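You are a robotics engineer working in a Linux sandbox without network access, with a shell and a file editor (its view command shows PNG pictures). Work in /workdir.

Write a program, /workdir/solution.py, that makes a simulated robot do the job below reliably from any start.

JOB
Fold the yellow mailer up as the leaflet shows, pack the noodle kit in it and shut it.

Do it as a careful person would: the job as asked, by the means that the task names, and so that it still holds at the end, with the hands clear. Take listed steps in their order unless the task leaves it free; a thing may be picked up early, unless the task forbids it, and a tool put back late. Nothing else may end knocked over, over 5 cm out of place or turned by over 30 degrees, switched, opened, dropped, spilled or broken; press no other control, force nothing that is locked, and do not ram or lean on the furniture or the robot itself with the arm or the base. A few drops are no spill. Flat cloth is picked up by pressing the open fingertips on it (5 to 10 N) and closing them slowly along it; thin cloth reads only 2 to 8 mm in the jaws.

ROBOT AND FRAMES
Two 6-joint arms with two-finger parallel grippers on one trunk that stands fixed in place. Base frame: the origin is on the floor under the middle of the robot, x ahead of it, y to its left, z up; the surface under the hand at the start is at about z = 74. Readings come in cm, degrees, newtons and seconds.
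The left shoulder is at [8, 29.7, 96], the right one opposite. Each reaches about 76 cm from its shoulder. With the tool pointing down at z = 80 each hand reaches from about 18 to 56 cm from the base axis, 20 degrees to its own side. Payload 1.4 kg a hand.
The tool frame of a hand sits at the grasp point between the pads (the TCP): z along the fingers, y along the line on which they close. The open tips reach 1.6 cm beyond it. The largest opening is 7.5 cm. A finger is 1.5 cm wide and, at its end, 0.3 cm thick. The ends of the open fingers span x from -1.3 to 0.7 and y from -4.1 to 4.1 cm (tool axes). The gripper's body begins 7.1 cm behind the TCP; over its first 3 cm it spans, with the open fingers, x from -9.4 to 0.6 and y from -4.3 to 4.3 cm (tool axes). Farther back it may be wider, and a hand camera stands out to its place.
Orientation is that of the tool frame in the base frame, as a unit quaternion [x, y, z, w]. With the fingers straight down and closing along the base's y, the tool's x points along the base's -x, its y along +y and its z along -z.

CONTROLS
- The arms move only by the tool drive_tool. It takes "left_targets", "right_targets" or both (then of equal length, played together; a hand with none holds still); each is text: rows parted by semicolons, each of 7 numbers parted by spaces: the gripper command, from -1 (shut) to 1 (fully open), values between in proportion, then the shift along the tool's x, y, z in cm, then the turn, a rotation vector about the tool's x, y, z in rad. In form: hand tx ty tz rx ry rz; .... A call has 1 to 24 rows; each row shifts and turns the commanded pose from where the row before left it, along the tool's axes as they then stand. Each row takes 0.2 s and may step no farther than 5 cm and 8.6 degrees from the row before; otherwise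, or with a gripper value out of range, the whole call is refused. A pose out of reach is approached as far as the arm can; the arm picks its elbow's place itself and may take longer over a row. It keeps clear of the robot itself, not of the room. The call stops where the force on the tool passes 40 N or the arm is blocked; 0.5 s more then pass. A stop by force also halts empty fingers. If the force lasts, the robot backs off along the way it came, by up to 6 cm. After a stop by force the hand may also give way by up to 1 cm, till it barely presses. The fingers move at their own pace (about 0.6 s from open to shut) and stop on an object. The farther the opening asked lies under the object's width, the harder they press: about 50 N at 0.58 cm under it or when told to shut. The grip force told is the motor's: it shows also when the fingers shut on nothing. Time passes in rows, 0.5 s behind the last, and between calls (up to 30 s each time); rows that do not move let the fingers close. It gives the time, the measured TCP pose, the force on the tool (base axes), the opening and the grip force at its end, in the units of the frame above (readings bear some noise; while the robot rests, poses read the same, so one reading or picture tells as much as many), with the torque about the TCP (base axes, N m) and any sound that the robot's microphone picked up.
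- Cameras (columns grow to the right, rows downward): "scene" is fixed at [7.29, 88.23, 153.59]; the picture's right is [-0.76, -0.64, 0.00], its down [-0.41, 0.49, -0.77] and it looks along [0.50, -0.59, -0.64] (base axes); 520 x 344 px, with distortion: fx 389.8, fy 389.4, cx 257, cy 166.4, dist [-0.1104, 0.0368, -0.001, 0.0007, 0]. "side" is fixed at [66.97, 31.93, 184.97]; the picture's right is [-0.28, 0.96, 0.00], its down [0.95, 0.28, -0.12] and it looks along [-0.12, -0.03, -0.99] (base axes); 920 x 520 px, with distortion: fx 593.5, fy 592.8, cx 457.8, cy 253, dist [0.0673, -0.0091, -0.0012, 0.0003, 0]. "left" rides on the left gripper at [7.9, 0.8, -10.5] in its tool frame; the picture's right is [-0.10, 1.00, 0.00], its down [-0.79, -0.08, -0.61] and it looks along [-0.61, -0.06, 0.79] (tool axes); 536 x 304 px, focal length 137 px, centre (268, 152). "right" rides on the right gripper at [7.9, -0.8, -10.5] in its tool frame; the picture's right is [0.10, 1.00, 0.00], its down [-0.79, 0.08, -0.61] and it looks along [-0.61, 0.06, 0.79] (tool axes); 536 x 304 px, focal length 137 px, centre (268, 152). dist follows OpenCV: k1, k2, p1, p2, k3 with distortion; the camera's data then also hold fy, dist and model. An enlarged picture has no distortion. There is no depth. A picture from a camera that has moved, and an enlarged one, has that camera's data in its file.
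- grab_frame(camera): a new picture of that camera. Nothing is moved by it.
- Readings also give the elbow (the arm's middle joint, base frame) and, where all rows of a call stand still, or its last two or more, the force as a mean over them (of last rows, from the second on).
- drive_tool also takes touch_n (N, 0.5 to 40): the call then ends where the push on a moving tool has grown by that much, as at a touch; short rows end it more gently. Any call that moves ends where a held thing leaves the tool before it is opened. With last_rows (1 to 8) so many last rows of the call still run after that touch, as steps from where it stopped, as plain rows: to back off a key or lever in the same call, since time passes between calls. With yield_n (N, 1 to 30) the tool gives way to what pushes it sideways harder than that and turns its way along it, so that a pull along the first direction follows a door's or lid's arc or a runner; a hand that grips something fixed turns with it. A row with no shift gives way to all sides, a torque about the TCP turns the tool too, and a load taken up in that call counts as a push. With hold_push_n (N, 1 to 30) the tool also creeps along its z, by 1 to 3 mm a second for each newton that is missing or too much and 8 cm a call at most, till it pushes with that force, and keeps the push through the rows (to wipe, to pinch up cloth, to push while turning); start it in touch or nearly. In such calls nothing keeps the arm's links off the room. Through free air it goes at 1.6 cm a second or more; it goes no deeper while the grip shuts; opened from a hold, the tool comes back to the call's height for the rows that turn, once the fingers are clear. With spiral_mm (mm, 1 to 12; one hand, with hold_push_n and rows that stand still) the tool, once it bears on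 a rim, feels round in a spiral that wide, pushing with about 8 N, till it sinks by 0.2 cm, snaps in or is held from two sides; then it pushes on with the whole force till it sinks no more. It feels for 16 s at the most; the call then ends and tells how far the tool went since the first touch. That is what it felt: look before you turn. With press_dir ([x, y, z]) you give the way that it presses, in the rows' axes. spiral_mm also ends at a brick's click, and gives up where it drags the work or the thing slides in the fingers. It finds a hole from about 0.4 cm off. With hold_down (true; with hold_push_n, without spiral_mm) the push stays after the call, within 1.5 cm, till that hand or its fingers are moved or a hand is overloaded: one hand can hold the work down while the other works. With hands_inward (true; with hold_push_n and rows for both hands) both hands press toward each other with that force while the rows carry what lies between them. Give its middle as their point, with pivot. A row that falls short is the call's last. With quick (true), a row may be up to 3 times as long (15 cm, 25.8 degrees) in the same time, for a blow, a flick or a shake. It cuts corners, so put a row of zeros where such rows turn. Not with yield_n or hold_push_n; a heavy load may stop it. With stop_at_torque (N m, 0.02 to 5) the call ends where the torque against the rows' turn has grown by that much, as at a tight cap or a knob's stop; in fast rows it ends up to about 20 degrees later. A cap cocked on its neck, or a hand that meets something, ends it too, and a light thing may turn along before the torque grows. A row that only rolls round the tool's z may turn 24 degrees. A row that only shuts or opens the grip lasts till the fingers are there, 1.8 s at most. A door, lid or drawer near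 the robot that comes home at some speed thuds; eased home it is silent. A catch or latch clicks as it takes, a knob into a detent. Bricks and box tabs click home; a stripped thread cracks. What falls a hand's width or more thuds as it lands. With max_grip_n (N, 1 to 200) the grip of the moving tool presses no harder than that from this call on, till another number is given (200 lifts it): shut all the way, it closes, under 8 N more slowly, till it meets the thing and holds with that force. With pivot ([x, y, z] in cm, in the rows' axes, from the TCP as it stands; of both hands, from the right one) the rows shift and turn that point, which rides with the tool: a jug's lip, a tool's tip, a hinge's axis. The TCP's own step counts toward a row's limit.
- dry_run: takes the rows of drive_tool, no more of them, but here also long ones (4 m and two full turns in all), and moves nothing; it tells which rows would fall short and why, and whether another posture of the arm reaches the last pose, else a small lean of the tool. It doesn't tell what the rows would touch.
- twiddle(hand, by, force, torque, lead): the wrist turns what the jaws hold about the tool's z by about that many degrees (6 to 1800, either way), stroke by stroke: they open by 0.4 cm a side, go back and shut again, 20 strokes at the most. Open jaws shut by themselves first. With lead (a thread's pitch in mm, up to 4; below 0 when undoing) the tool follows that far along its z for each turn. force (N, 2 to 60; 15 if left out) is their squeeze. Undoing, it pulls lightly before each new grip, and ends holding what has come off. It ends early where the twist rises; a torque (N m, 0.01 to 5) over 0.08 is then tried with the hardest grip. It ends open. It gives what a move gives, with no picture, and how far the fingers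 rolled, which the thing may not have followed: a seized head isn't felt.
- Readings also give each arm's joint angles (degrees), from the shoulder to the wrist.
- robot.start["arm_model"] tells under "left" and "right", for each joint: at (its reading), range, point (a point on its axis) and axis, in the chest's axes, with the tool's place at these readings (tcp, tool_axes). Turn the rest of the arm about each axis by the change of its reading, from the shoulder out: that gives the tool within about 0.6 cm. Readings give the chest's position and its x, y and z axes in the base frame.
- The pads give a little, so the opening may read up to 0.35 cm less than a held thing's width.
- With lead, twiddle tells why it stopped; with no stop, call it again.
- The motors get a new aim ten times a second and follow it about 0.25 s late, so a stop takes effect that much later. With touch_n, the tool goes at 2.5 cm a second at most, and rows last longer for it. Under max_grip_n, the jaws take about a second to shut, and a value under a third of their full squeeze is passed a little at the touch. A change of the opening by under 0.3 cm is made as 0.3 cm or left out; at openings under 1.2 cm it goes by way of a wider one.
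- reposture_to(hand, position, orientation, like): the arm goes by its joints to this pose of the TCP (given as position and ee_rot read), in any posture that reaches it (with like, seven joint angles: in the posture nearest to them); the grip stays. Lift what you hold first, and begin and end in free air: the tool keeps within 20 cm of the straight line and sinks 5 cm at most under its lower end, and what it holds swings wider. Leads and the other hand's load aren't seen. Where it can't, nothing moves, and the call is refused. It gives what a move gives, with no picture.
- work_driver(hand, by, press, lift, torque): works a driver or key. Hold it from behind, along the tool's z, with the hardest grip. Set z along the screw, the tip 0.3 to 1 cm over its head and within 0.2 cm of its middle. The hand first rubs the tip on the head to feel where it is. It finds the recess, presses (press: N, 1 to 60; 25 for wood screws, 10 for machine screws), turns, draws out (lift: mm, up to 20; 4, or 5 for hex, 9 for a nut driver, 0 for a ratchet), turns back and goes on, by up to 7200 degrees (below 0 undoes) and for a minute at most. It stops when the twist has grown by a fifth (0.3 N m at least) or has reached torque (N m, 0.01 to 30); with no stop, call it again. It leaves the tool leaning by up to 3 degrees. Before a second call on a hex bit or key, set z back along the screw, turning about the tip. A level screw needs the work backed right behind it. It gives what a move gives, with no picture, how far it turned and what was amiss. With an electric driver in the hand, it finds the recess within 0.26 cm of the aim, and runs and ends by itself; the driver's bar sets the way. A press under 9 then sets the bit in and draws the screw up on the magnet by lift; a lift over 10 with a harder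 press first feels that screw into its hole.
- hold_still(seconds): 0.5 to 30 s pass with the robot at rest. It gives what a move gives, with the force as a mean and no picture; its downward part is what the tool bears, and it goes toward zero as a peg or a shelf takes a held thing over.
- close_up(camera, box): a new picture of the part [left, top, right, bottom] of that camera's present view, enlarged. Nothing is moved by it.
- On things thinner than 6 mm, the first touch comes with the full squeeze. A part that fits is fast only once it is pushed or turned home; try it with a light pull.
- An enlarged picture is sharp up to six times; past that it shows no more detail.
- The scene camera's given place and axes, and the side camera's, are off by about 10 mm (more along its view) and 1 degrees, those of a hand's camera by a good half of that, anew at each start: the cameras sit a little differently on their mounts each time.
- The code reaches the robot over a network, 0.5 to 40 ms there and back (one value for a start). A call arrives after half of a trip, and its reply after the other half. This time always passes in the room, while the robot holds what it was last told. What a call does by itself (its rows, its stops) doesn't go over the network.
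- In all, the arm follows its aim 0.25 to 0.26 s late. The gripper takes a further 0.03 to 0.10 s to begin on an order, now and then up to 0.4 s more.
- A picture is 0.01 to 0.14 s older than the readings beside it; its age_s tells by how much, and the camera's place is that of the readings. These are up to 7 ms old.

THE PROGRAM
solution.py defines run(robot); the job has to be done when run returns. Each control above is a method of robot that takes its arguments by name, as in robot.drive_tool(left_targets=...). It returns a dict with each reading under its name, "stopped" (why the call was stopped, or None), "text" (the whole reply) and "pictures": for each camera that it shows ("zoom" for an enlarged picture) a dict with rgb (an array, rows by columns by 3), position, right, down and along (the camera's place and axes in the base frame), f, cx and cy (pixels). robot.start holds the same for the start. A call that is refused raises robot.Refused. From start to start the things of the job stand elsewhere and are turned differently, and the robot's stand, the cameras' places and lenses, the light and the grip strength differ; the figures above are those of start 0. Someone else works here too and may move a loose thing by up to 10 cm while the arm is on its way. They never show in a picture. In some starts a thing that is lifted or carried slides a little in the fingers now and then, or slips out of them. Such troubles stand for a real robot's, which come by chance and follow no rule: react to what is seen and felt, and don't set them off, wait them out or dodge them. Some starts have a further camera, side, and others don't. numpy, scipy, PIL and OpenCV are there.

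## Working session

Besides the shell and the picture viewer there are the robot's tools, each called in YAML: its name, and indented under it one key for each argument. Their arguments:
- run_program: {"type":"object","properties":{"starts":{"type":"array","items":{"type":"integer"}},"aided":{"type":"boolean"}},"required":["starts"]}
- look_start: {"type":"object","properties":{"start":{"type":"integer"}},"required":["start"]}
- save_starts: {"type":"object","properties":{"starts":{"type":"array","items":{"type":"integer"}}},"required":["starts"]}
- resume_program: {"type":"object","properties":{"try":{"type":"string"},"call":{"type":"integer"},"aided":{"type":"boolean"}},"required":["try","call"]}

Start 0 reads:
time: 0.0
left_position: [30.5, 25.18, 95.13]
left_ee_rot: [0.002, 1.0, 0.001, 0.002]
left_ft_force: [0.0, 0.1, 1.1]
left_torque: [0.02, -0.03, -0.01]
left_gripper_width: 7.51
left_grip_force: 0.0
left_joint angles: [9.6, 4.8, 0.0, 106.1, 68.9, 90.1, 9.4]
left_elbow: [10.19, 29.3, 122.32]
right_position: [27.11, -1.8, 95.17]
right_ee_rot: [-0.003, 1.0, -0.001, -0.003]
right_ft_force: [-0.6, -0.3, 0.5]
right_torque: [-0.01, 0.0, 0.02]
right_gripper_width: 7.51
right_grip_force: 0.0
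right_joint angles: [47.8, 24.6, 0.0, 81.1, 74.7, 89.8, 47.5]
right_elbow: [14.7, -20.41, 120.01]
chest position: [0.0, -0.01, 95.99]
chest axes: [[1.0, 0.0, 0.0], [0.0, 1.0, 0.0], [0.0, 0.0, 1.0]]
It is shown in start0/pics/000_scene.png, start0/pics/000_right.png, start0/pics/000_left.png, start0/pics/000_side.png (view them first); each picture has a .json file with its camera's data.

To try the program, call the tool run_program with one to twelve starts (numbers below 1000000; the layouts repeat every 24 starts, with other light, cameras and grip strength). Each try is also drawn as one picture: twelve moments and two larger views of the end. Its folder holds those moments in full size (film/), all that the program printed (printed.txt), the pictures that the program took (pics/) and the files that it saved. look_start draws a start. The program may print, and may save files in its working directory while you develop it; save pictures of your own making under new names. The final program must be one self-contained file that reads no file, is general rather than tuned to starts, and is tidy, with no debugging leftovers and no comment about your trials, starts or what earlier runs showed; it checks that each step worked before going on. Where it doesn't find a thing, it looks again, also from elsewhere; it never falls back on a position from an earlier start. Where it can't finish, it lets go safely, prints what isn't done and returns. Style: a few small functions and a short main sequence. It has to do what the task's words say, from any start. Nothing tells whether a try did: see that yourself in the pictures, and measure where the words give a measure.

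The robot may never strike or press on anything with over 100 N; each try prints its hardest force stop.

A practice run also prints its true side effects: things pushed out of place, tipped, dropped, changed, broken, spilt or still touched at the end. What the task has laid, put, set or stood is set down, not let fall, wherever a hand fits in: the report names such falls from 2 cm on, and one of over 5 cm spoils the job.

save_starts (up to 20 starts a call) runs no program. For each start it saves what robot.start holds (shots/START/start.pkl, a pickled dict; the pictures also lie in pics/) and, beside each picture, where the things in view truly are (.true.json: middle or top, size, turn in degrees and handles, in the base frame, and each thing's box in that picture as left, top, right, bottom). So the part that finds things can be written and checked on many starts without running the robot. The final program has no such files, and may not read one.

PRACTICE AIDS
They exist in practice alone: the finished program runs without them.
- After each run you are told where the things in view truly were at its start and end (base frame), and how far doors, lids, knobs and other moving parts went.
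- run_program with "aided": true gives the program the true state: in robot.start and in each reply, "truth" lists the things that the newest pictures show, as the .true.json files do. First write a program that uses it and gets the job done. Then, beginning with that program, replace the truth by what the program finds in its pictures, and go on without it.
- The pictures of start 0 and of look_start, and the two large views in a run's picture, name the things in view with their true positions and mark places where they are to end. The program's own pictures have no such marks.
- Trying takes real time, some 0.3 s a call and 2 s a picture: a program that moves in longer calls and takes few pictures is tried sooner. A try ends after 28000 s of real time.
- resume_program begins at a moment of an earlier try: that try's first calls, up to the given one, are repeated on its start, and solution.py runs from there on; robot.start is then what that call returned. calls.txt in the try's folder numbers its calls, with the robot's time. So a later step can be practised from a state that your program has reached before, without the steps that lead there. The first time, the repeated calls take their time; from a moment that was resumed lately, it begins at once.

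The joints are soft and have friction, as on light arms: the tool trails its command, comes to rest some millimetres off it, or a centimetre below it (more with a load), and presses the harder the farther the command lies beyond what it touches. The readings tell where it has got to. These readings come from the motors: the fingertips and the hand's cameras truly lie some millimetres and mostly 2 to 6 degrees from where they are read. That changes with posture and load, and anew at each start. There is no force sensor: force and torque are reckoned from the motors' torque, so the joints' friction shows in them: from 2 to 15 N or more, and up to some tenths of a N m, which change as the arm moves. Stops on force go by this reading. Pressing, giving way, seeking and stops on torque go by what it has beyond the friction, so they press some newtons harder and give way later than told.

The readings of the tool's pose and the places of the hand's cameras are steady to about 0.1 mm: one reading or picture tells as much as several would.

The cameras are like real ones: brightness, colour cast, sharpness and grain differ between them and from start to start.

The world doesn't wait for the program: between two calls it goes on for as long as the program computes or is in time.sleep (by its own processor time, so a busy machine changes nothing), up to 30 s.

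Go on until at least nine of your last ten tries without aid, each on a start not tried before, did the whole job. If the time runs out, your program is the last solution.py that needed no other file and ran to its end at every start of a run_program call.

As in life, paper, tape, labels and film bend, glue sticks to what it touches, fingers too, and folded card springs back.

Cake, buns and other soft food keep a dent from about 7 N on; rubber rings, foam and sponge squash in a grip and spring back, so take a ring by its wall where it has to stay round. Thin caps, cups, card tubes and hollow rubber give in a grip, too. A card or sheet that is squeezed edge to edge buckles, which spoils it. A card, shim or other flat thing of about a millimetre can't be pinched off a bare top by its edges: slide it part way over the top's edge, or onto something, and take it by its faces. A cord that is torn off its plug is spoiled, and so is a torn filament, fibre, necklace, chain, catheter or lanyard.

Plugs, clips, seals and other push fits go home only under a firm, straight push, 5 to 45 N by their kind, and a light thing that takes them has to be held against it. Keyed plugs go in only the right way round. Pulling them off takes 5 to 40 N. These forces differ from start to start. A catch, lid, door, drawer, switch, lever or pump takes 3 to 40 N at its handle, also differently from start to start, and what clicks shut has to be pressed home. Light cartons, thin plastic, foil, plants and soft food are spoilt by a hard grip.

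```bash
cd /workdir; ls -laR . | head -100; cat start0/pics/*.json; nproc; free -g; python3 -V
```

```text
.:
total 16
drwxr-xr-x  4 agent agent 4096 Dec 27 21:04 .
drwxr-xr-x 22 root  root  4096 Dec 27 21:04 ..
drwxr-xr-x  2 agent agent 4096 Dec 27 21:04 pics
drwxr-xr-x  3 agent agent 4096 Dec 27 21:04 start0

./pics:
total 8
drwxr-xr-x 2 agent agent 4096 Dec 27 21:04 .
drwxr-xr-x 4 agent agent 4096 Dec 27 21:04 ..

./start0:
total 12
drwxr-xr-x 3 agent agent 4096 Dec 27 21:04 .
drwxr-xr-x 4 agent agent 4096 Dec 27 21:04 ..
drwxr-xr-x 2 agent agent 4096 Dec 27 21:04 pics

./start0/pics:
total 1444
drwxr-xr-x 2 agent agent   4096 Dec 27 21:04 .
drwxr-xr-x 3 agent agent   4096 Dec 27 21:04 ..
-rw-r--r-- 1 agent agent    192 Jan  1  1970 000_left.json
-rw-r--r-- 1 agent agent 247076 Jan  1  1970 000_left.png
-rw-r--r-- 1 agent agent    195 Jan  1  1970 000_right.json
-rw-r--r-- 1 agent agent 251463 Jan  1  1970 000_right.png
-rw-r--r-- 1 agent agent    274 Jan  1  1970 000_scene.json
-rw-r--r-- 1 agent agent 244020 Jan  1  1970 000_scene.png
-rw-r--r-- 1 agent agent    275 Jan  1  1970 000_side.json
-rw-r--r-- 1 agent agent 703541 Jan  1  1970 000_side.png
{"position": [22.45, 25.95, 105.44], "right": [0.1004, 0.995, 0.0023], "down": [0.7845, -0.0805, 0.615], "along": [0.612, -0.06, -0.7886], "f": 137.2, "cx": 268.0, "cy": 152.0, "age_s": 0.128}{"position": [19.33, -2.52, 105.67], "right": [-0.1035, 0.9946, -0.0009], "down": [0.79, 0.0828, 0.6076], "along": [0.6044, 0.0622, -0.7942], "f": 137.2, "cx": 268.0, "cy": 152.0, "age_s": 0.117}{"position": [7.29, 88.23, 153.59], "right": [-0.7648, -0.6442, 0.0], "down": [-0.4113, 0.4883, -0.7697], "along": [0.4959, -0.5887, -0.6384], "f": 389.8, "cx": 257.0, "cy": 166.4, "fy": 389.4, "dist": [-0.1104, 0.0368, -0.001, 0.0007, 0],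 "model": "radial", "age_s": 0.138}{"position": [66.97, 31.93, 184.97], "right": [-0.2826, 0.9592, 0.0], "down": [0.9522, 0.2806, -0.1208], "along": [-0.1158, -0.0341, -0.9927], "f": 593.5, "cx": 457.8, "cy": 253.0, "fy": 592.8, "dist": [0.0673, -0.0091, -0.0012, 0.0003, 0], "model": "radial", "age_s": 0.126}2
               total        used        free      shared  buff/cache   available
Mem:               3           0           3           0           0           3
Swap:              0           0           0
Python 3.13.15
```

View /workdir/start0/pics/000_scene.png

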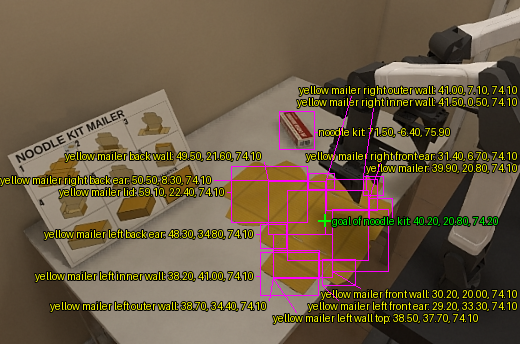

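View /workdir/start0/pics/000_side.png

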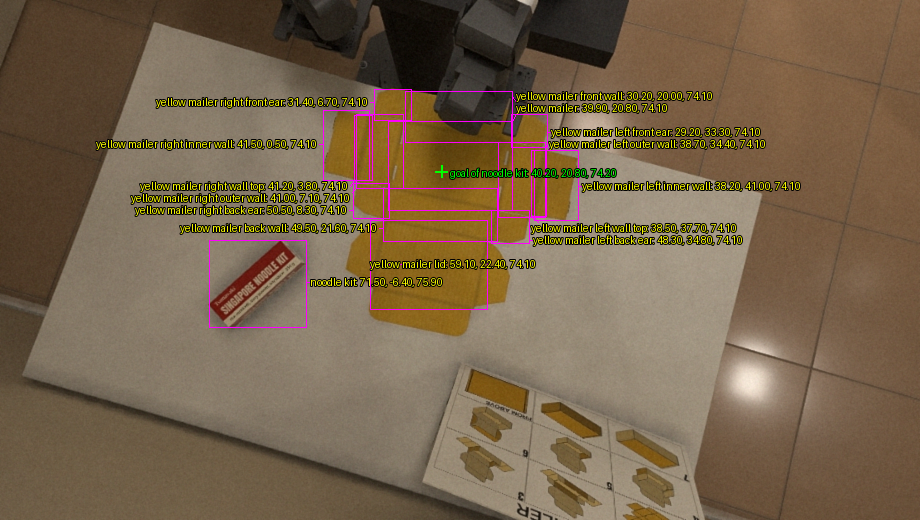

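View /workdir/start0/pics/000_left.png

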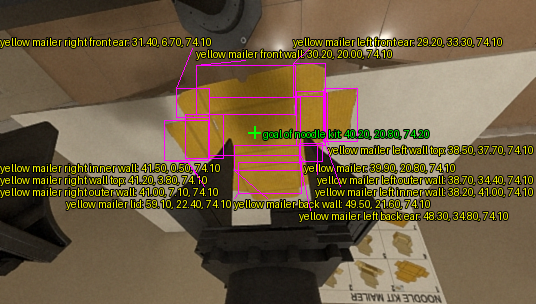

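View /workdir/start0/pics/000_right.png

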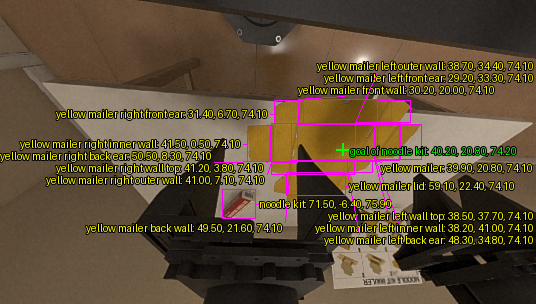

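save_starts:
  starts: [0,1,2,3,4,5,6,7,8,9,10,11,12,13,14,15,16,17,18,19]

```text
shots/0: start.pkl, pics/000_scene.true.json, pics/000_right.true.json, pics/000_left.true.json, pics/000_side.true.json
shots/1: start.pkl, pics/000_scene.true.json, pics/000_right.true.json, pics/000_left.true.json, pics/000_side.true.json
shots/2: start.pkl, pics/000_scene.true.json, pics/000_right.true.json, pics/000_left.true.json, pics/000_side.true.json
shots/3: start.pkl, pics/000_scene.true.json, pics/000_right.true.json, pics/000_left.true.json, pics/000_side.true.json
shots/4: start.pkl, pics/000_scene.true.json, pics/000_right.true.json, pics/000_left.true.json, pics/000_side.true.json
shots/5: start.pkl, pics/000_scene.true.json, pics/000_right.true.json, pics/000_left.true.json, pics/000_side.true.json
shots/6: start.pkl, pics/000_scene.true.json, pics/000_right.true.json, pics/000_left.true.json, pics/000_side.true.json
shots/7: start.pkl, pics/000_scene.true.json, pics/000_right.true.json, pics/000_left.true.json, pics/000_side.true.json
shots/8: start.pkl, pics/000_scene.true.json, pics/000_right.true.json, pics/000_left.true.json, pics/000_side.true.json
shots/9: start.pkl, pics/000_scene.true.json, pics/000_right.true.json, pics/000_left.true.json, pics/000_side.true.json
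shots/10: start.pkl, pics/000_scene.true.json, pics/000_right.true.json, pics/000_left.true.json, pics/000_side.true.json
shots/11: start.pkl, pics/000_scene.true.json, pics/000_right.true.json, pics/000_left.true.json, pics/000_side.true.json
shots/12: start.pkl, pics/000_scene.true.json, pics/000_right.true.json, pics/000_left.true.json, pics/000_side.true.json
shots/13: start.pkl, pics/000_scene.true.json, pics/000_right.true.json, pics/000_left.true.json, pics/000_side.true.json
shots/14: start.pkl, pics/000_scene.true.json, pics/000_right.true.json, pics/000_left.true.json, pics/000_side.true.json
shots/15: start.pkl, pics/000_scene.true.json, pics/000_right.true.json, pics/000_left.true.json, pics/000_side.true.json
shots/16: start.pkl, pics/000_scene.true.json, pics/000_right.true.json, pics/000_left.true.json, pics/000_side.true.json
shots/17: start.pkl, pics/000_scene.true.json, pics/000_right.true.json, pics/000_left.true.json, pics/000_side.true.json
shots/18: start.pkl, pics/000_scene.true.json, pics/000_right.true.json, pics/000_left.true.json, pics/000_side.true.json
shots/19: start.pkl, pics/000_scene.true.json, pics/000_right.true.json, pics/000_left.true.json, pics/000_side.true.json
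```

```bash
cd /workdir; cat > solution.py <<'E'
import pickle
from PIL import Image
def run(robot):
    s=robot.start
    print({k:(v if k!='pictures' else list(v)) for k,v in s.items()})
    print(dir(robot))
    for i,(c,b) in enumerate([('scene',[0,80,200,270]),('scene',[10,120,110,200]),('scene',[80,100,180,180]),('scene',[30,180,130,260]),('scene',[100,160,200,240]),('side',[410,350,720,520]),('side',[310,70,600,350]),('side',[310,70,460,230]),('side',[450,90,600,250]),('side',[330,200,530,350])]):
        r=robot.close_up(camera=c,box=b)
        p=r['pictures']['zoom']
        print(c,b,p['rgb'].shape,{k:v for k,v in p.items() if k!='rgb'}, r['text'])
E
```

```text
(no output)
```

run_program:
  starts: [0]
  aided: true

```text
start 0: the program ran to its end; ended at 0 s after 10 calls; force stops 0; side effects: none; picture: runs/002_start0/film.png
truly, at the start (base frame, cm): yellow mailer middle [39.9, 20.8, 74.1], turned -85.0 degrees; noodle kit middle [71.5, -6.4, 75.9], turned 150.0 degrees; yellow mailer inside top [40.2, 20.8, 74.2], turned -85.0 degrees; yellow mailer front wall middle [30.2, 20.0, 74.1], turned to 0.0 degrees (shut 90.0, open 0.0); yellow mailer left front ear middle [29.2, 33.3, 74.1], turned to -0.0 degrees (shut 90.0, open 0.0); yellow mailer right front ear middle [31.4, 6.7, 74.1], turned to -0.0 degrees (shut 90.0, open 0.0); yellow mailer left outer wall middle [38.7, 34.4, 74.1], turned to 0.0 degrees (shut 90.0, open 0.0); yellow mailer right inner wall middle [41.5, 0.5, 74.1], turned to 0.0 degrees (shut 90.0, open 0.0); yellow mailer left wall top middle [38.5, 37.7, 74.1], turned to 0.0 degrees (shut 90.0, open 0.0); yellow mailer right wall top middle [41.2, 3.8, 74.1], turned to 0.0 degrees (shut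 90.0, open 0.0); yellow mailer right outer wall middle [41.0, 7.1, 74.1], turned to 0.0 degrees (shut 90.0, open 0.0); yellow mailer left inner wall middle [38.2, 41.0, 74.1], turned to 0.0 degrees (shut 90.0, open 0.0); yellow mailer back wall middle [49.5, 21.6, 74.1], turned to -0.0 degrees (shut 90.0, open 0.0); yellow mailer left back ear middle [48.3, 34.8, 74.1], turned to 0.0 degrees (shut 90.0, open 0.0); yellow mailer right back ear middle [50.5, 8.3, 74.1], turned to 0.0 degrees (shut 90.0, open 0.0); yellow mailer lid middle [59.1, 22.4, 74.1], turned to 0.0 degrees (shut 90.0, open 0.0)
truly, at the end (base frame, cm): yellow mailer middle [39.9, 20.8, 74.1], turned -85.0 degrees; noodle kit middle [71.5, -6.4, 75.9], turned 150.0 degrees; yellow mailer inside top [40.2, 20.8, 74.2], turned -85.0 degrees; yellow mailer front wall middle [30.2, 20.0, 74.1], turned to 0.0 degrees (shut 90.0, open 0.0); yellow mailer left front ear middle [29.2, 33.3, 74.1], turned to -0.0 degrees (shut 90.0, open 0.0); yellow mailer right front ear middle [31.4, 6.7, 74.1], turned to -0.0 degrees (shut 90.0, open 0.0); yellow mailer left outer wall middle [38.7, 34.4, 74.1], turned to 0.0 degrees (shut 90.0, open 0.0); yellow mailer right inner wall middle [41.5, 0.5, 74.1], turned to 0.0 degrees (shut 90.0, open 0.0); yellow mailer left wall top middle [38.5, 37.7, 74.1], turned to 0.0 degrees (shut 90.0, open 0.0); yellow mailer right wall top middle [41.2, 3.8, 74.1], turned to 0.0 degrees (shut 90.0, open 0.0); yellow mailer right outer wall middle [41.0, 7.1, 74.1], turned to 0.0 degrees (shut 90.0, open 0.0); yellow mailer left inner wall middle [38.2, 41.0, 74.1], turned to 0.0 degrees (shut 90.0, open 0.0); yellow mailer back wall middle [49.5, 21.6, 74.1], turned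 to -0.0 degrees (shut 90.0, open 0.0); yellow mailer left back ear middle [48.3, 34.8, 74.1], turned to 0.0 degrees (shut 90.0, open 0.0); yellow mailer right back ear middle [50.5, 8.3, 74.1], turned to 0.0 degrees (shut 90.0, open 0.0); yellow mailer lid middle [59.1, 22.4, 74.1], turned to 0.0 degrees (shut 90.0, open 0.0)
truly, parts that move: yellow mailer front wall turns from 90 (shut) to 0 (open) degrees: 0 at the start, 0 to 0 on the way, 0 at the end; yellow mailer left front ear turns from 90 (shut) to 0 (open) degrees: -0 at the start, -0 to -0 on the way, -0 at the end; yellow mailer right front ear turns from 90 (shut) to 0 (open) degrees: -0 at the start, -0 to -0 on the way, -0 at the end; yellow mailer left outer wall turns from 90 (shut) to 0 (open) degrees: 0 at the start, 0 to 0 on the way, 0 at the end; yellow mailer right inner wall turns from 90 (shut) to 0 (open) degrees: 0 at the start, 0 to 0 on the way, 0 at the end; yellow mailer left wall top turns from 90 (shut) to 0 (open) degrees: 0 at the start, 0 to 0 on the way, 0 at the end; yellow mailer right wall top turns from 90 (shut) to 0 (open) degrees: 0 at the start, 0 to 0 on the way, 0 at the end; yellow mailer right outer wall turns from 90 (shut) to 0 (open) degrees: 0 at the start, 0 to 0 on the way, 0 at the end
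  88.23, 153.59]), 'right': array([-0.7648, -0.6442,  0.    ]), 'down': array([-0.4113,  0.4883, -0.7697]), 'along': array([ 0.4959, -0.5887, -0.6384]), 'f': 1645.5, 'cx': 806.9, 'cy': 287.3, 'age_s': 0.111} 4.22 times; it has an f, cx and cy of its own
scene [30, 180, 130, 260] (347, 520, 3) {'position': array([  7.29,  88.23, 153.59]), 'right': array([-0.7648, -0.6442,  0.    ]), 'down': array([-0.4113,  0.4883, -0.7697]), 'along': array([ 0.4959, -0.5887, -0.6384]), 'f': 1605.6, 'cx': 1013.2, 'cy': -57.2, 'age_s': 0.118} 4.12 times; it has an f, cx and cy of its own
scene [100, 160, 200, 240] (347, 520, 3) {'position': array([  7.29,  88.23, 153.59]), 'right': array([-0.7648, -0.6442,  0.    ]), 'down': array([-0.4113,  0.4883, -0.7697]), 'along': array([ 0.4959, -0.5887, -0.6384]), 'f': 1649.1, 'cx': 720.5, 'cy': 27.3, 'age_s': 0.124} 4.23 times; it has an f, cx and cy of its own
side [410, 350, 720, 520] (518, 920, 3) {'position': array([ 66.97,  31.93, 184.97]), 'right': array([-0.2826,  0.9592,  0.    ]), 'down': array([ 0.9522,  0.2806, -0.1208]), 'along': array([-0.1158, -0.0341, -0.9927]), 'f': 1783.0, 'cx': 143.2, 'cy': -282.3, 'age_s': 0.119} 3.00 times; it has an f, cx and cy of its own
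side [310, 70, 600, 350] (518, 920, 3) {'position': array([ 66.97,  31.93, 184.97]), 'right': array([-0.2826,  0.9592,  0.    ]), 'down': array([ 0.9522,  0.2806, -0.1208]), 'along': array([-0.1158, -0.0341, -0.9927]), 'f': 1101.4, 'cx': 465.1, 'cy': 337.4, 'age_s': 0.112} 1.86 times; it has an f, cx and cy of its own
side [310, 70, 460, 230] (518, 920, 3) {'position': array([ 66.97,  31.93, 184.97]), 'right': array([-0.2826,  0.9592,  0.    ]), 'down': array([ 0.9522,  0.2806, -0.1208]), 'along': array([-0.1158, -0.0341, -0.9927]), 'f': 1932.1, 'cx': 695.8, 'cy': 592.0, 'age_s': 0.129} 3.26 times; it has an f, cx and cy of its own
side [450, 90, 600, 250] (518, 920, 3) {'position': array([ 66.97,  31.93, 184.97]), 'right': array([-0.2826,  0.9592,  0.    ]), 'down': array([ 0.9522,  0.2806, -0.1208]), 'along': array([-0.1158, -0.0341, -0.9927]), 'f': 1928.1, 'cx': 242.5, 'cy': 527.1, 'age_s': 0.122} 3.25 times; it has an f, cx and cy of its own
side [330, 200, 530, 350] (518, 920, 3) {'position': array([ 66.97,  31.93, 184.97]), 'right': array([-0.2826,  0.9592,  0.    ]), 'down': array([ 0.9522,  0.2806, -0.1208]), 'along': array([-0.1158, -0.0341, -0.9927]), 'f': 2047.8, 'cx': 555.3, 'cy': 182.7, 'age_s': 0.139} 3.45 times; it has an f, cx and cy of its own
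```

```bash
cd /workdir; ls -R runs/002_start0 | head -60; head -c 7000 runs/002_start0/printed.txt; echo; cat shots/0/pics/000_side.true.json
```

```text
runs/002_start0:
calls.txt
film
film.png
pics
printed.txt
solution.py

runs/002_start0/film:
00_0s.png
01_0s.png
02_0s.png
03_0s.png
04_0s.png
05_0s.png
06_0s.png
07_0s.png
08_0s.png
09_0s.png
10_0s.png
11_0s.png

runs/002_start0/pics:
000_left.json
000_left.png
000_right.json
000_right.png
000_scene.json
000_scene.png
000_side.json
000_side.png
001_zoom.json
001_zoom.png
002_zoom.json
002_zoom.png
003_zoom.json
003_zoom.png
004_zoom.json
004_zoom.png
005_zoom.json
005_zoom.png
006_zoom.json
006_zoom.png
007_zoom.json
007_zoom.png
008_zoom.json
008_zoom.png
009_zoom.json
009_zoom.png
010_zoom.json
010_zoom.png
{'stopped': None, 'text': 'time: 0.0\nleft_position: [30.5, 25.18, 95.13]\nleft_ee_rot: [0.002, 1.0, 0.001, 0.002]\nleft_ft_force: [0.0, 0.1, 1.1]\nleft_torque: [0.02, -0.03, -0.01]\nleft_gripper_width: 7.51\nleft_grip_force: 0.0\nleft_joint angles: [9.6, 4.8, 0.0, 106.1, 68.9, 90.1, 9.4]\nleft_elbow: [10.19, 29.3, 122.32]\nright_position: [27.11, -1.8, 95.17]\nright_ee_rot: [-0.003, 1.0, -0.001, -0.003]\nright_ft_force: [-0.6, -0.3, 0.5]\nright_torque: [-0.01, 0.0, 0.02]\nright_gripper_width: 7.51\nright_grip_force: 0.0\nright_joint angles: [47.8, 24.6, 0.0, 81.1, 74.7, 89.8, 47.5]\nright_elbow: [14.7, -20.41, 120.01]\nchest position: [0.0, -0.01, 95.99]\nchest axes: [[1.0, 0.0, 0.0], [0.0, 1.0, 0.0], [0.0, 0.0, 1.0]]', 'time': 0.0, 'left_position': [30.5, 25.18, 95.13], 'left_ee_rot': [0.002, 1.0, 0.001, 0.002], 'left_ft_force': [0.0, 0.1, 1.1], 'left_torque': [0.02, -0.03, -0.01], 'left_gripper_width': 7.51, 'left_grip_force': 0.0, 'left_joint angles': [9.6, 4.8, 0.0, 106.1, 68.9, 90.1, 9.4], 'left_elbow': [10.19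, 29.3, 122.32], 'right_position': [27.11, -1.8, 95.17], 'right_ee_rot': [-0.003, 1.0, -0.001, -0.003], 'right_ft_force': [-0.6, -0.3, 0.5], 'right_torque': [-0.01, 0.0, 0.02], 'right_gripper_width': 7.51, 'right_grip_force': 0.0, 'right_joint angles': [47.8, 24.6, 0.0, 81.1, 74.7, 89.8, 47.5], 'right_elbow': [14.7, -20.41, 120.01], 'chest position': [0.0, -0.01, 95.99], 'chest axes': [[1.0, 0.0, 0.0], [0.0, 1.0, 0.0], [0.0, 0.0, 1.0]], 'truth': [{'name': 'yellow mailer', 'centre': [39.9, 20.8, 74.1], 'size': [21.1, 13.2, 0.2], 'yaw': -85.0, 'tilt': 0, 'foot_top_z': [74.0, 74.2]}, {'name': 'noodle kit', 'centre': [71.5, -6.4, 75.9], 'size': [17.0, 5.6, 3.8], 'yaw': 150.0, 'tilt': 0, 'foot_top_z': [74.0, 77.8]}, {'name': 'yellow mailer inside', 'top': [40.2, 20.8, 74.2], 'size': [17.2, 10.6], 'yaw': -85.0}, {'name': 'yellow mailer front wall', 'centre': [30.2, 20.0, 74.1], 'moves': 'turns', 'axis': [-0.08, 1.0, 0.0], 'pivot': [33.3, 20.2, 74.1], 'now': 0.0, 'shut_open': [90.0, 0.0]}, {'name': 'yellow mailer left front ear', 'centre': [29.2, 33.3, 74.1], 'handles': [[29.4, 35.7, 74.1]], 'moves': 'turns', 'axis': [1.0, 0.08, 0.0], 'pivot': [29.3, 30.3, 74.1], 'now': -0.0, 'shut_open': [90.0, 0.0]}, {'name': 'yellow mailer right front ear', 'centre': [31.4, 6.7, 74.1], 'handles': [[32.0, 4.3, 74.1]], 'moves': 'turns', 'axis': [-1.0, -0.08, 0.0], 'pivot': [31.0, 9.7, 74.1], 'now': -0.0, 'shut_open': [90.0, 0.0]}, {'name': 'yellow mailer left outer wall', 'centre': [38.7, 34.4, 74.1], 'moves': 'turns', 'axis': [1.0, 0.08, 0.0], 'pivot': [39.0, 31.3, 74.1], 'now': 0.0, 'shut_open': [90.0, 0.0]}, {'name': 'yellow mailer right inner wall', 'centre': [41.5, 0.5, 74.1], 'handles': [[41.7, -1.7, 74.1]], 'moves': 'turns', 'axis': [-1.0, -0.08, 0.0], 'pivot': [41.3, 3.6, 74.1], 'now':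 0.0, 'shut_open': [90.0, 0.0]}, {'name': 'yellow mailer left wall top', 'centre': [38.5, 37.7, 74.1], 'moves': 'turns', 'axis': [1.0, 0.08, 0.0], 'pivot': [38.5, 37.5, 74.1], 'now': 0.0, 'shut_open': [90.0, 0.0]}, {'name': 'yellow mailer right wall top', 'centre': [41.2, 3.8, 74.1], 'moves': 'turns', 'axis': [-1.0, -0.08, 0.0], 'pivot': [41.2, 4.1, 74.1], 'now': 0.0, 'shut_open': [90.0, 0.0]}, {'name': 'yellow mailer right outer wall', 'centre': [41.0, 7.1, 74.1], 'moves': 'turns', 'axis': [-1.0, -0.08, 0.0], 'pivot': [40.7, 10.2, 74.1], 'now': 0.0, 'shut_open': [90.0, 0.0]}, {'name': 'yellow mailer left inner wall', 'centre': [38.2, 41.0, 74.1], 'handles': [[38.0, 43.3, 74.1]], 'moves': 'turns', 'axis': [1.0, 0.08, 0.0], 'pivot': [38.4, 38.0, 74.1], 'now': 0.0, 'shut_open': [90.0, 0.0]}, {'name': 'yellow mailer back wall', 'centre': [49.5, 21.6, 74.1], 'moves': 'turns', 'axis': [0.08, -1.0, 0.0], 'pivot': [46.4, 21.3, 74.1], 'now': -0.0, 'shut_open': [90.0, 0.0]}, {'name': 'yellow mailer left back ear', 'centre': [48.3, 34.8, 74.1], 'handles': [[47.7, 37.2, 74.1]], 'moves': 'turns', 'axis': [1.0, 0.08, 0.0], 'pivot': [48.7, 31.9, 74.1], 'now': 0.0, 'shut_open': [90.0, 0.0]}, {'name': 'yellow mailer right back ear', 'centre': [50.5, 8.3, 74.1], 'handles': [[50.3, 5.8, 74.1]], 'moves': 'turns', 'axis': [-1.0, -0.08, 0.0], 'pivot': [50.4, 11.3, 74.1], 'now': 0.0, 'shut_open': [90.0, 0.0]}, {'name': 'yellow mailer lid', 'centre': [59.1, 22.4, 74.1], 'moves': 'turns', 'axis': [0.08, -1.0, 0.0], 'pivot': [52.6, 21.8, 74.1], 'now': 0.0, 'shut_open': [90.0, 0.0]}], 'pictures': ['scene', 'right', 'left', 'side'], 'arm_model': {'left': {'at': [9.57, 4.8, 0.0, 106.12, 68.92, 90.12, 9.36], 'range': [[-148.0, 173.0], [-88.0, 118.0], [0.0, 0.0], [2.0, 175.0], [-88.0, 88.0], [2.0, 178.0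], [-118.0, 118.0]], 'point': [[6.0, 30.0, -4.09], [7.97, 29.67, 0.0], [7.97, 29.67, 0.0], [10.15, 29.3, 26.31], [34.83, 25.14, 23.16], [38.75, 24.48, 15.77], [34.86, 25.14, 12.23]], 'axis': [[0.0, 0.0, -1.0], [0.1662, 0.9861, 0.0], [0.0, 0.0, 0.0], [0.1662, 0.9861, 0.0], [0.1662, 0.9861, 0.0], [0.9861, -0.1662, 0.0028], [-0.0031, -0.0016, 1.0]], 'slides': [False, False, False, False, False, False, False], 'tcp': [30.5, 25.18, -0.88], 'tool_axes': [[-1.0, 0.0036, -0.0031], [0.0036, 1.0, 0.0016], [0.0031, 0.0016, -1.0]]}, 'right': {'at': [47.79, 24.55, 0.0, 81.1, 74.65, 89.8, 47.49], 'range': [[-148.0, 173.0], [-88.0, 118.0], [0.0, 0.0], [2.0, 175.0], [-88.0, 88.0], [2.0, 178.0], [-118.0, 118.0]], 'point': [[6.0, -30.0, -4.09], [7.34, -28.52, 0.0], [7.34, -28.52, 0.0], [14.71, -20.39, 24.01], [31.65, -1.72, 23.18], [34.28, 1.18, 15.76], [31.6, -1.75, 12.25]], 'axis': [[0.0, 0.0, 1.0], [-0.7407, 0.6718, 0.0], [0.0, 0.0, 0.0], [-0.7407, 0.6718, 0.0], [-0.7407, 0.6718, 0.0], [-0.6718, -0.7407, 0.0053], [-0.0062, -0.0016, -1.0]], 'slides': [False, False, False, False, False, False, False], 'tcp': [27.12, -1.8, -0.82], 'tool_axes': [[-1.0, -0.0052, 0.0062], [-0.0052, 1.0, -0.0016], [-0.0062, -0.0016, -1.0]]}}}
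['Refused', '__class__', '__delattr__', '__dict__', '__dir__', '__doc__', '__eq__', '__firstlineno__', '__format__', '__ge__', '__getattr__', '__getattribute__', '__getstate__', '__gt__', '__hash__', '__init__', '__init_subclass__', '__le__', '__lt__', '__module__', '__ne__', '__new__', '__reduce__', '__reduce_ex__', '__repr__', '__setattr__', '__sizeof__', '__static_attributes__', '__str__', '__subclasshook__', '__weakref__', '_answer', '_n', 'start']
scene [0, 80, 200, 270] (347, 520, 3) {'position': array([  7.29,  88.23, 153.59]), 'right': array([-0.7648, -0.6442,  0.    ]), 'down': array([-0.4113,  0.4883, -0.7697]), 'along': array([ 0.4959, -0.5887, -0.6384]), 'f': 674.4, 'cx': 497.6, 'cy': 156.9, 'age_s': 0.131} 1.73 times; it has an f, cx and cy of its own
scene [10, 120, 110, 200] (347, 520, 3) {'position': array([  7.29,  88.23, 153.59]), 'right': array([-0.7648, -0.6442,  0.    ]), 'down': array([-0.4113,  0.4883, -0.7697]), 'along': array([ 0.4959, -0.5887, -0.6384]), 'f': 1614.1, 'cx': 1104.2, 'cy': 200.3, 'age_s': 0.128} 4.14 times; it has an f, cx and cy of its own
scene [80, 100, 180, 180] (347, 520, 3) {'p
{"time_s": 0.0, "things": [{"name": "yellow mailer", "centre": [39.9, 20.8, 74.1], "size": [21.1, 13.2, 0.2], "yaw": -85.0, "tilt": 0, "foot_top_z": [74.0, 74.2], "box": [388, 121, 512, 210]}, {"name": "noodle kit", "centre": [71.5, -6.4, 75.9], "size": [17.0, 5.6, 3.8], "yaw": 150.0, "tilt": 0, "foot_top_z": [74.0, 77.8], "box": [209, 240, 306, 327]}, {"name": "yellow mailer inside", "top": [40.2, 20.8, 74.2], "size": [17.2, 10.6], "yaw": -85.0}, {"name": "yellow mailer front wall", "centre": [30.2, 20.0, 74.1], "moves": "turns", "axis": [-0.08, 1.0, 0.0], "pivot": [33.3, 20.2, 74.1], "now": 0.0, "shut_open": [90.0, 0.0], "box": [405, 91, 512, 142]},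 {"name": "yellow mailer left front ear", "centre": [29.2, 33.3, 74.1], "handles": [[29.4, 35.7, 74.1]], "moves": "turns", "axis": [1.0, 0.08, 0.0], "pivot": [29.3, 30.3, 74.1], "now": -0.0, "shut_open": [90.0, 0.0], "box": [511, 114, 547, 147]}, {"name": "yellow mailer right front ear", "centre": [31.4, 6.7, 74.1], "handles": [[32.0, 4.3, 74.1]], "moves": "turns", "axis": [-1.0, -0.08, 0.0], "pivot": [31.0, 9.7, 74.1], "now": -0.0, "shut_open": [90.0, 0.0], "box": [374, 89, 411, 120]}, {"name": "yellow mailer left outer wall", "centre": [38.7, 34.4, 74.1], "moves": "turns", "axis": [1.0, 0.08, 0.0], "pivot": [39.0, 31.3, 74.1], "now": 0.0, "shut_open": [90.0, 0.0], "box": [498, 142, 545, 217]}, {"name": "yellow mailer right inner wall", "centre": [41.5, 0.5, 74.1], "handles": [[41.7, -1.7, 74.1]], "moves": "turns", "axis": [-1.0, -0.08, 0.0], "pivot": [41.3, 3.6, 74.1], "now": 0.0, "shut_open": [90.0, 0.0], "box": [323, 110, 369, 180]}, {"name": "yellow mailer left wall top", "centre": [38.5, 37.7, 74.1], "moves": "turns", "axis": [1.0, 0.08, 0.0], "pivot": [38.5, 37.5, 74.1], "now": 0.0, "shut_open": [90.0, 0.0], "box": [531, 150, 546, 216]}, {"name": "yellow mailer right wall top", "centre": [41.2, 3.8, 74.1], "moves": "turns", "axis": [-1.0, -0.08, 0.0], "pivot": [41.2, 4.1, 74.1], "now": 0.0, "shut_open": [90.0, 0.0], "box": [354, 115, 372, 180]}, {"name": "yellow mailer right outer wall", "centre": [41.0, 7.1, 74.1], "moves": "turns", "axis": [-1.0, -0.08, 0.0], "pivot": [40.7, 10.2, 74.1], "now": 0.0, "shut_open": [90.0, 0.0], "box": [356, 114, 403, 188]}, {"name": "yellow mailer left inner wall", "centre": [38.2, 41.0, 74.1], "handles": [[38.0, 43.3, 74.1]], "moves": "turns", "axis": [1.0, 0.08, 0.0], "pivot": [38.4, 38.0, 74.1], "now": 0.0, "shut_open": [90.0, 0.0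], "box": [534, 150, 578, 220]}, {"name": "yellow mailer back wall", "centre": [49.5, 21.6, 74.1], "moves": "turns", "axis": [0.08, -1.0, 0.0], "pivot": [46.4, 21.3, 74.1], "now": -0.0, "shut_open": [90.0, 0.0], "box": [383, 188, 497, 241]}, {"name": "yellow mailer left back ear", "centre": [48.3, 34.8, 74.1], "handles": [[47.7, 37.2, 74.1]], "moves": "turns", "axis": [1.0, 0.08, 0.0], "pivot": [48.7, 31.9, 74.1], "now": 0.0, "shut_open": [90.0, 0.0], "box": [491, 210, 529, 243]}, {"name": "yellow mailer right back ear", "centre": [50.5, 8.3, 74.1], "handles": [[50.3, 5.8, 74.1]], "moves": "turns", "axis": [-1.0, -0.08, 0.0], "pivot": [50.4, 11.3, 74.1], "now": 0.0, "shut_open": [90.0, 0.0], "box": [353, 183, 389, 218]}, {"name": "yellow mailer lid", "centre": [59.1, 22.4, 74.1], "moves": "turns", "axis": [0.08, -1.0, 0.0], "pivot": [52.6, 21.8, 74.1], "now": 0.0, "shut_open": [90.0, 0.0], "box": [370, 220, 487, 309]}]}
```

```bash
cd /workdir; mkdir -p v tools; cat > tools/mont.py <<'E'
import sys
from PIL import Image, ImageDraw
def mont(files,out,cols,scale=1.0,label=True):
    ims=[Image.open(f).convert('RGB') for f in files]
    w=int(max(i.width for i in ims)*scale);h=int(max(i.height for i in ims)*scale)
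    rows=(len(ims)+cols-1)//cols
    M=Image.new('RGB',(w*cols,h*rows))
    for k,i in enumerate(ims):
        i=i.resize((int(i.width*scale),int(i.height*scale)),Image.LANCZOS)
        if label: ImageDraw.Draw(i).text((3,3),'/'.join(files[k].split('/')[-3:]),fill=(0,255,0))
        M.paste(i,((k%cols)*w,(k//cols)*h))
    M.save(out)
if __name__=='__main__':
    mont(sys.argv[4:],sys.argv[1],int(sys.argv[2]),float(sys.argv[3]))
E
P=runs/002_start0/pics; python3 tools/mont.py v/a.png 2 1.6 $P/002_zoom.png $P/003_zoom.png $P/004_zoom.png $P/005_zoom.png
python3 -c "
from PIL import Image
Image.open('$P/006_zoom.png').rotate(180).resize((1600,900),Image.LANCZOS).save('v/b.png')"
python3 tools/mont.py v/c.png 2 1 $P/007_zoom.png $P/008_zoom.png $P/009_zoom.png $P/010_zoom.png
python3 tools/mont.py v/d.png 4 0.5 $(for i in $(seq 0 19); do echo shots/$i/pics/000_side.png; done)
python3 tools/mont.py v/e.png 4 0.9 $(for i in $(seq 0 19); do echo shots/$i/pics/000_scene.png; done)

```

```text
(no output)
```

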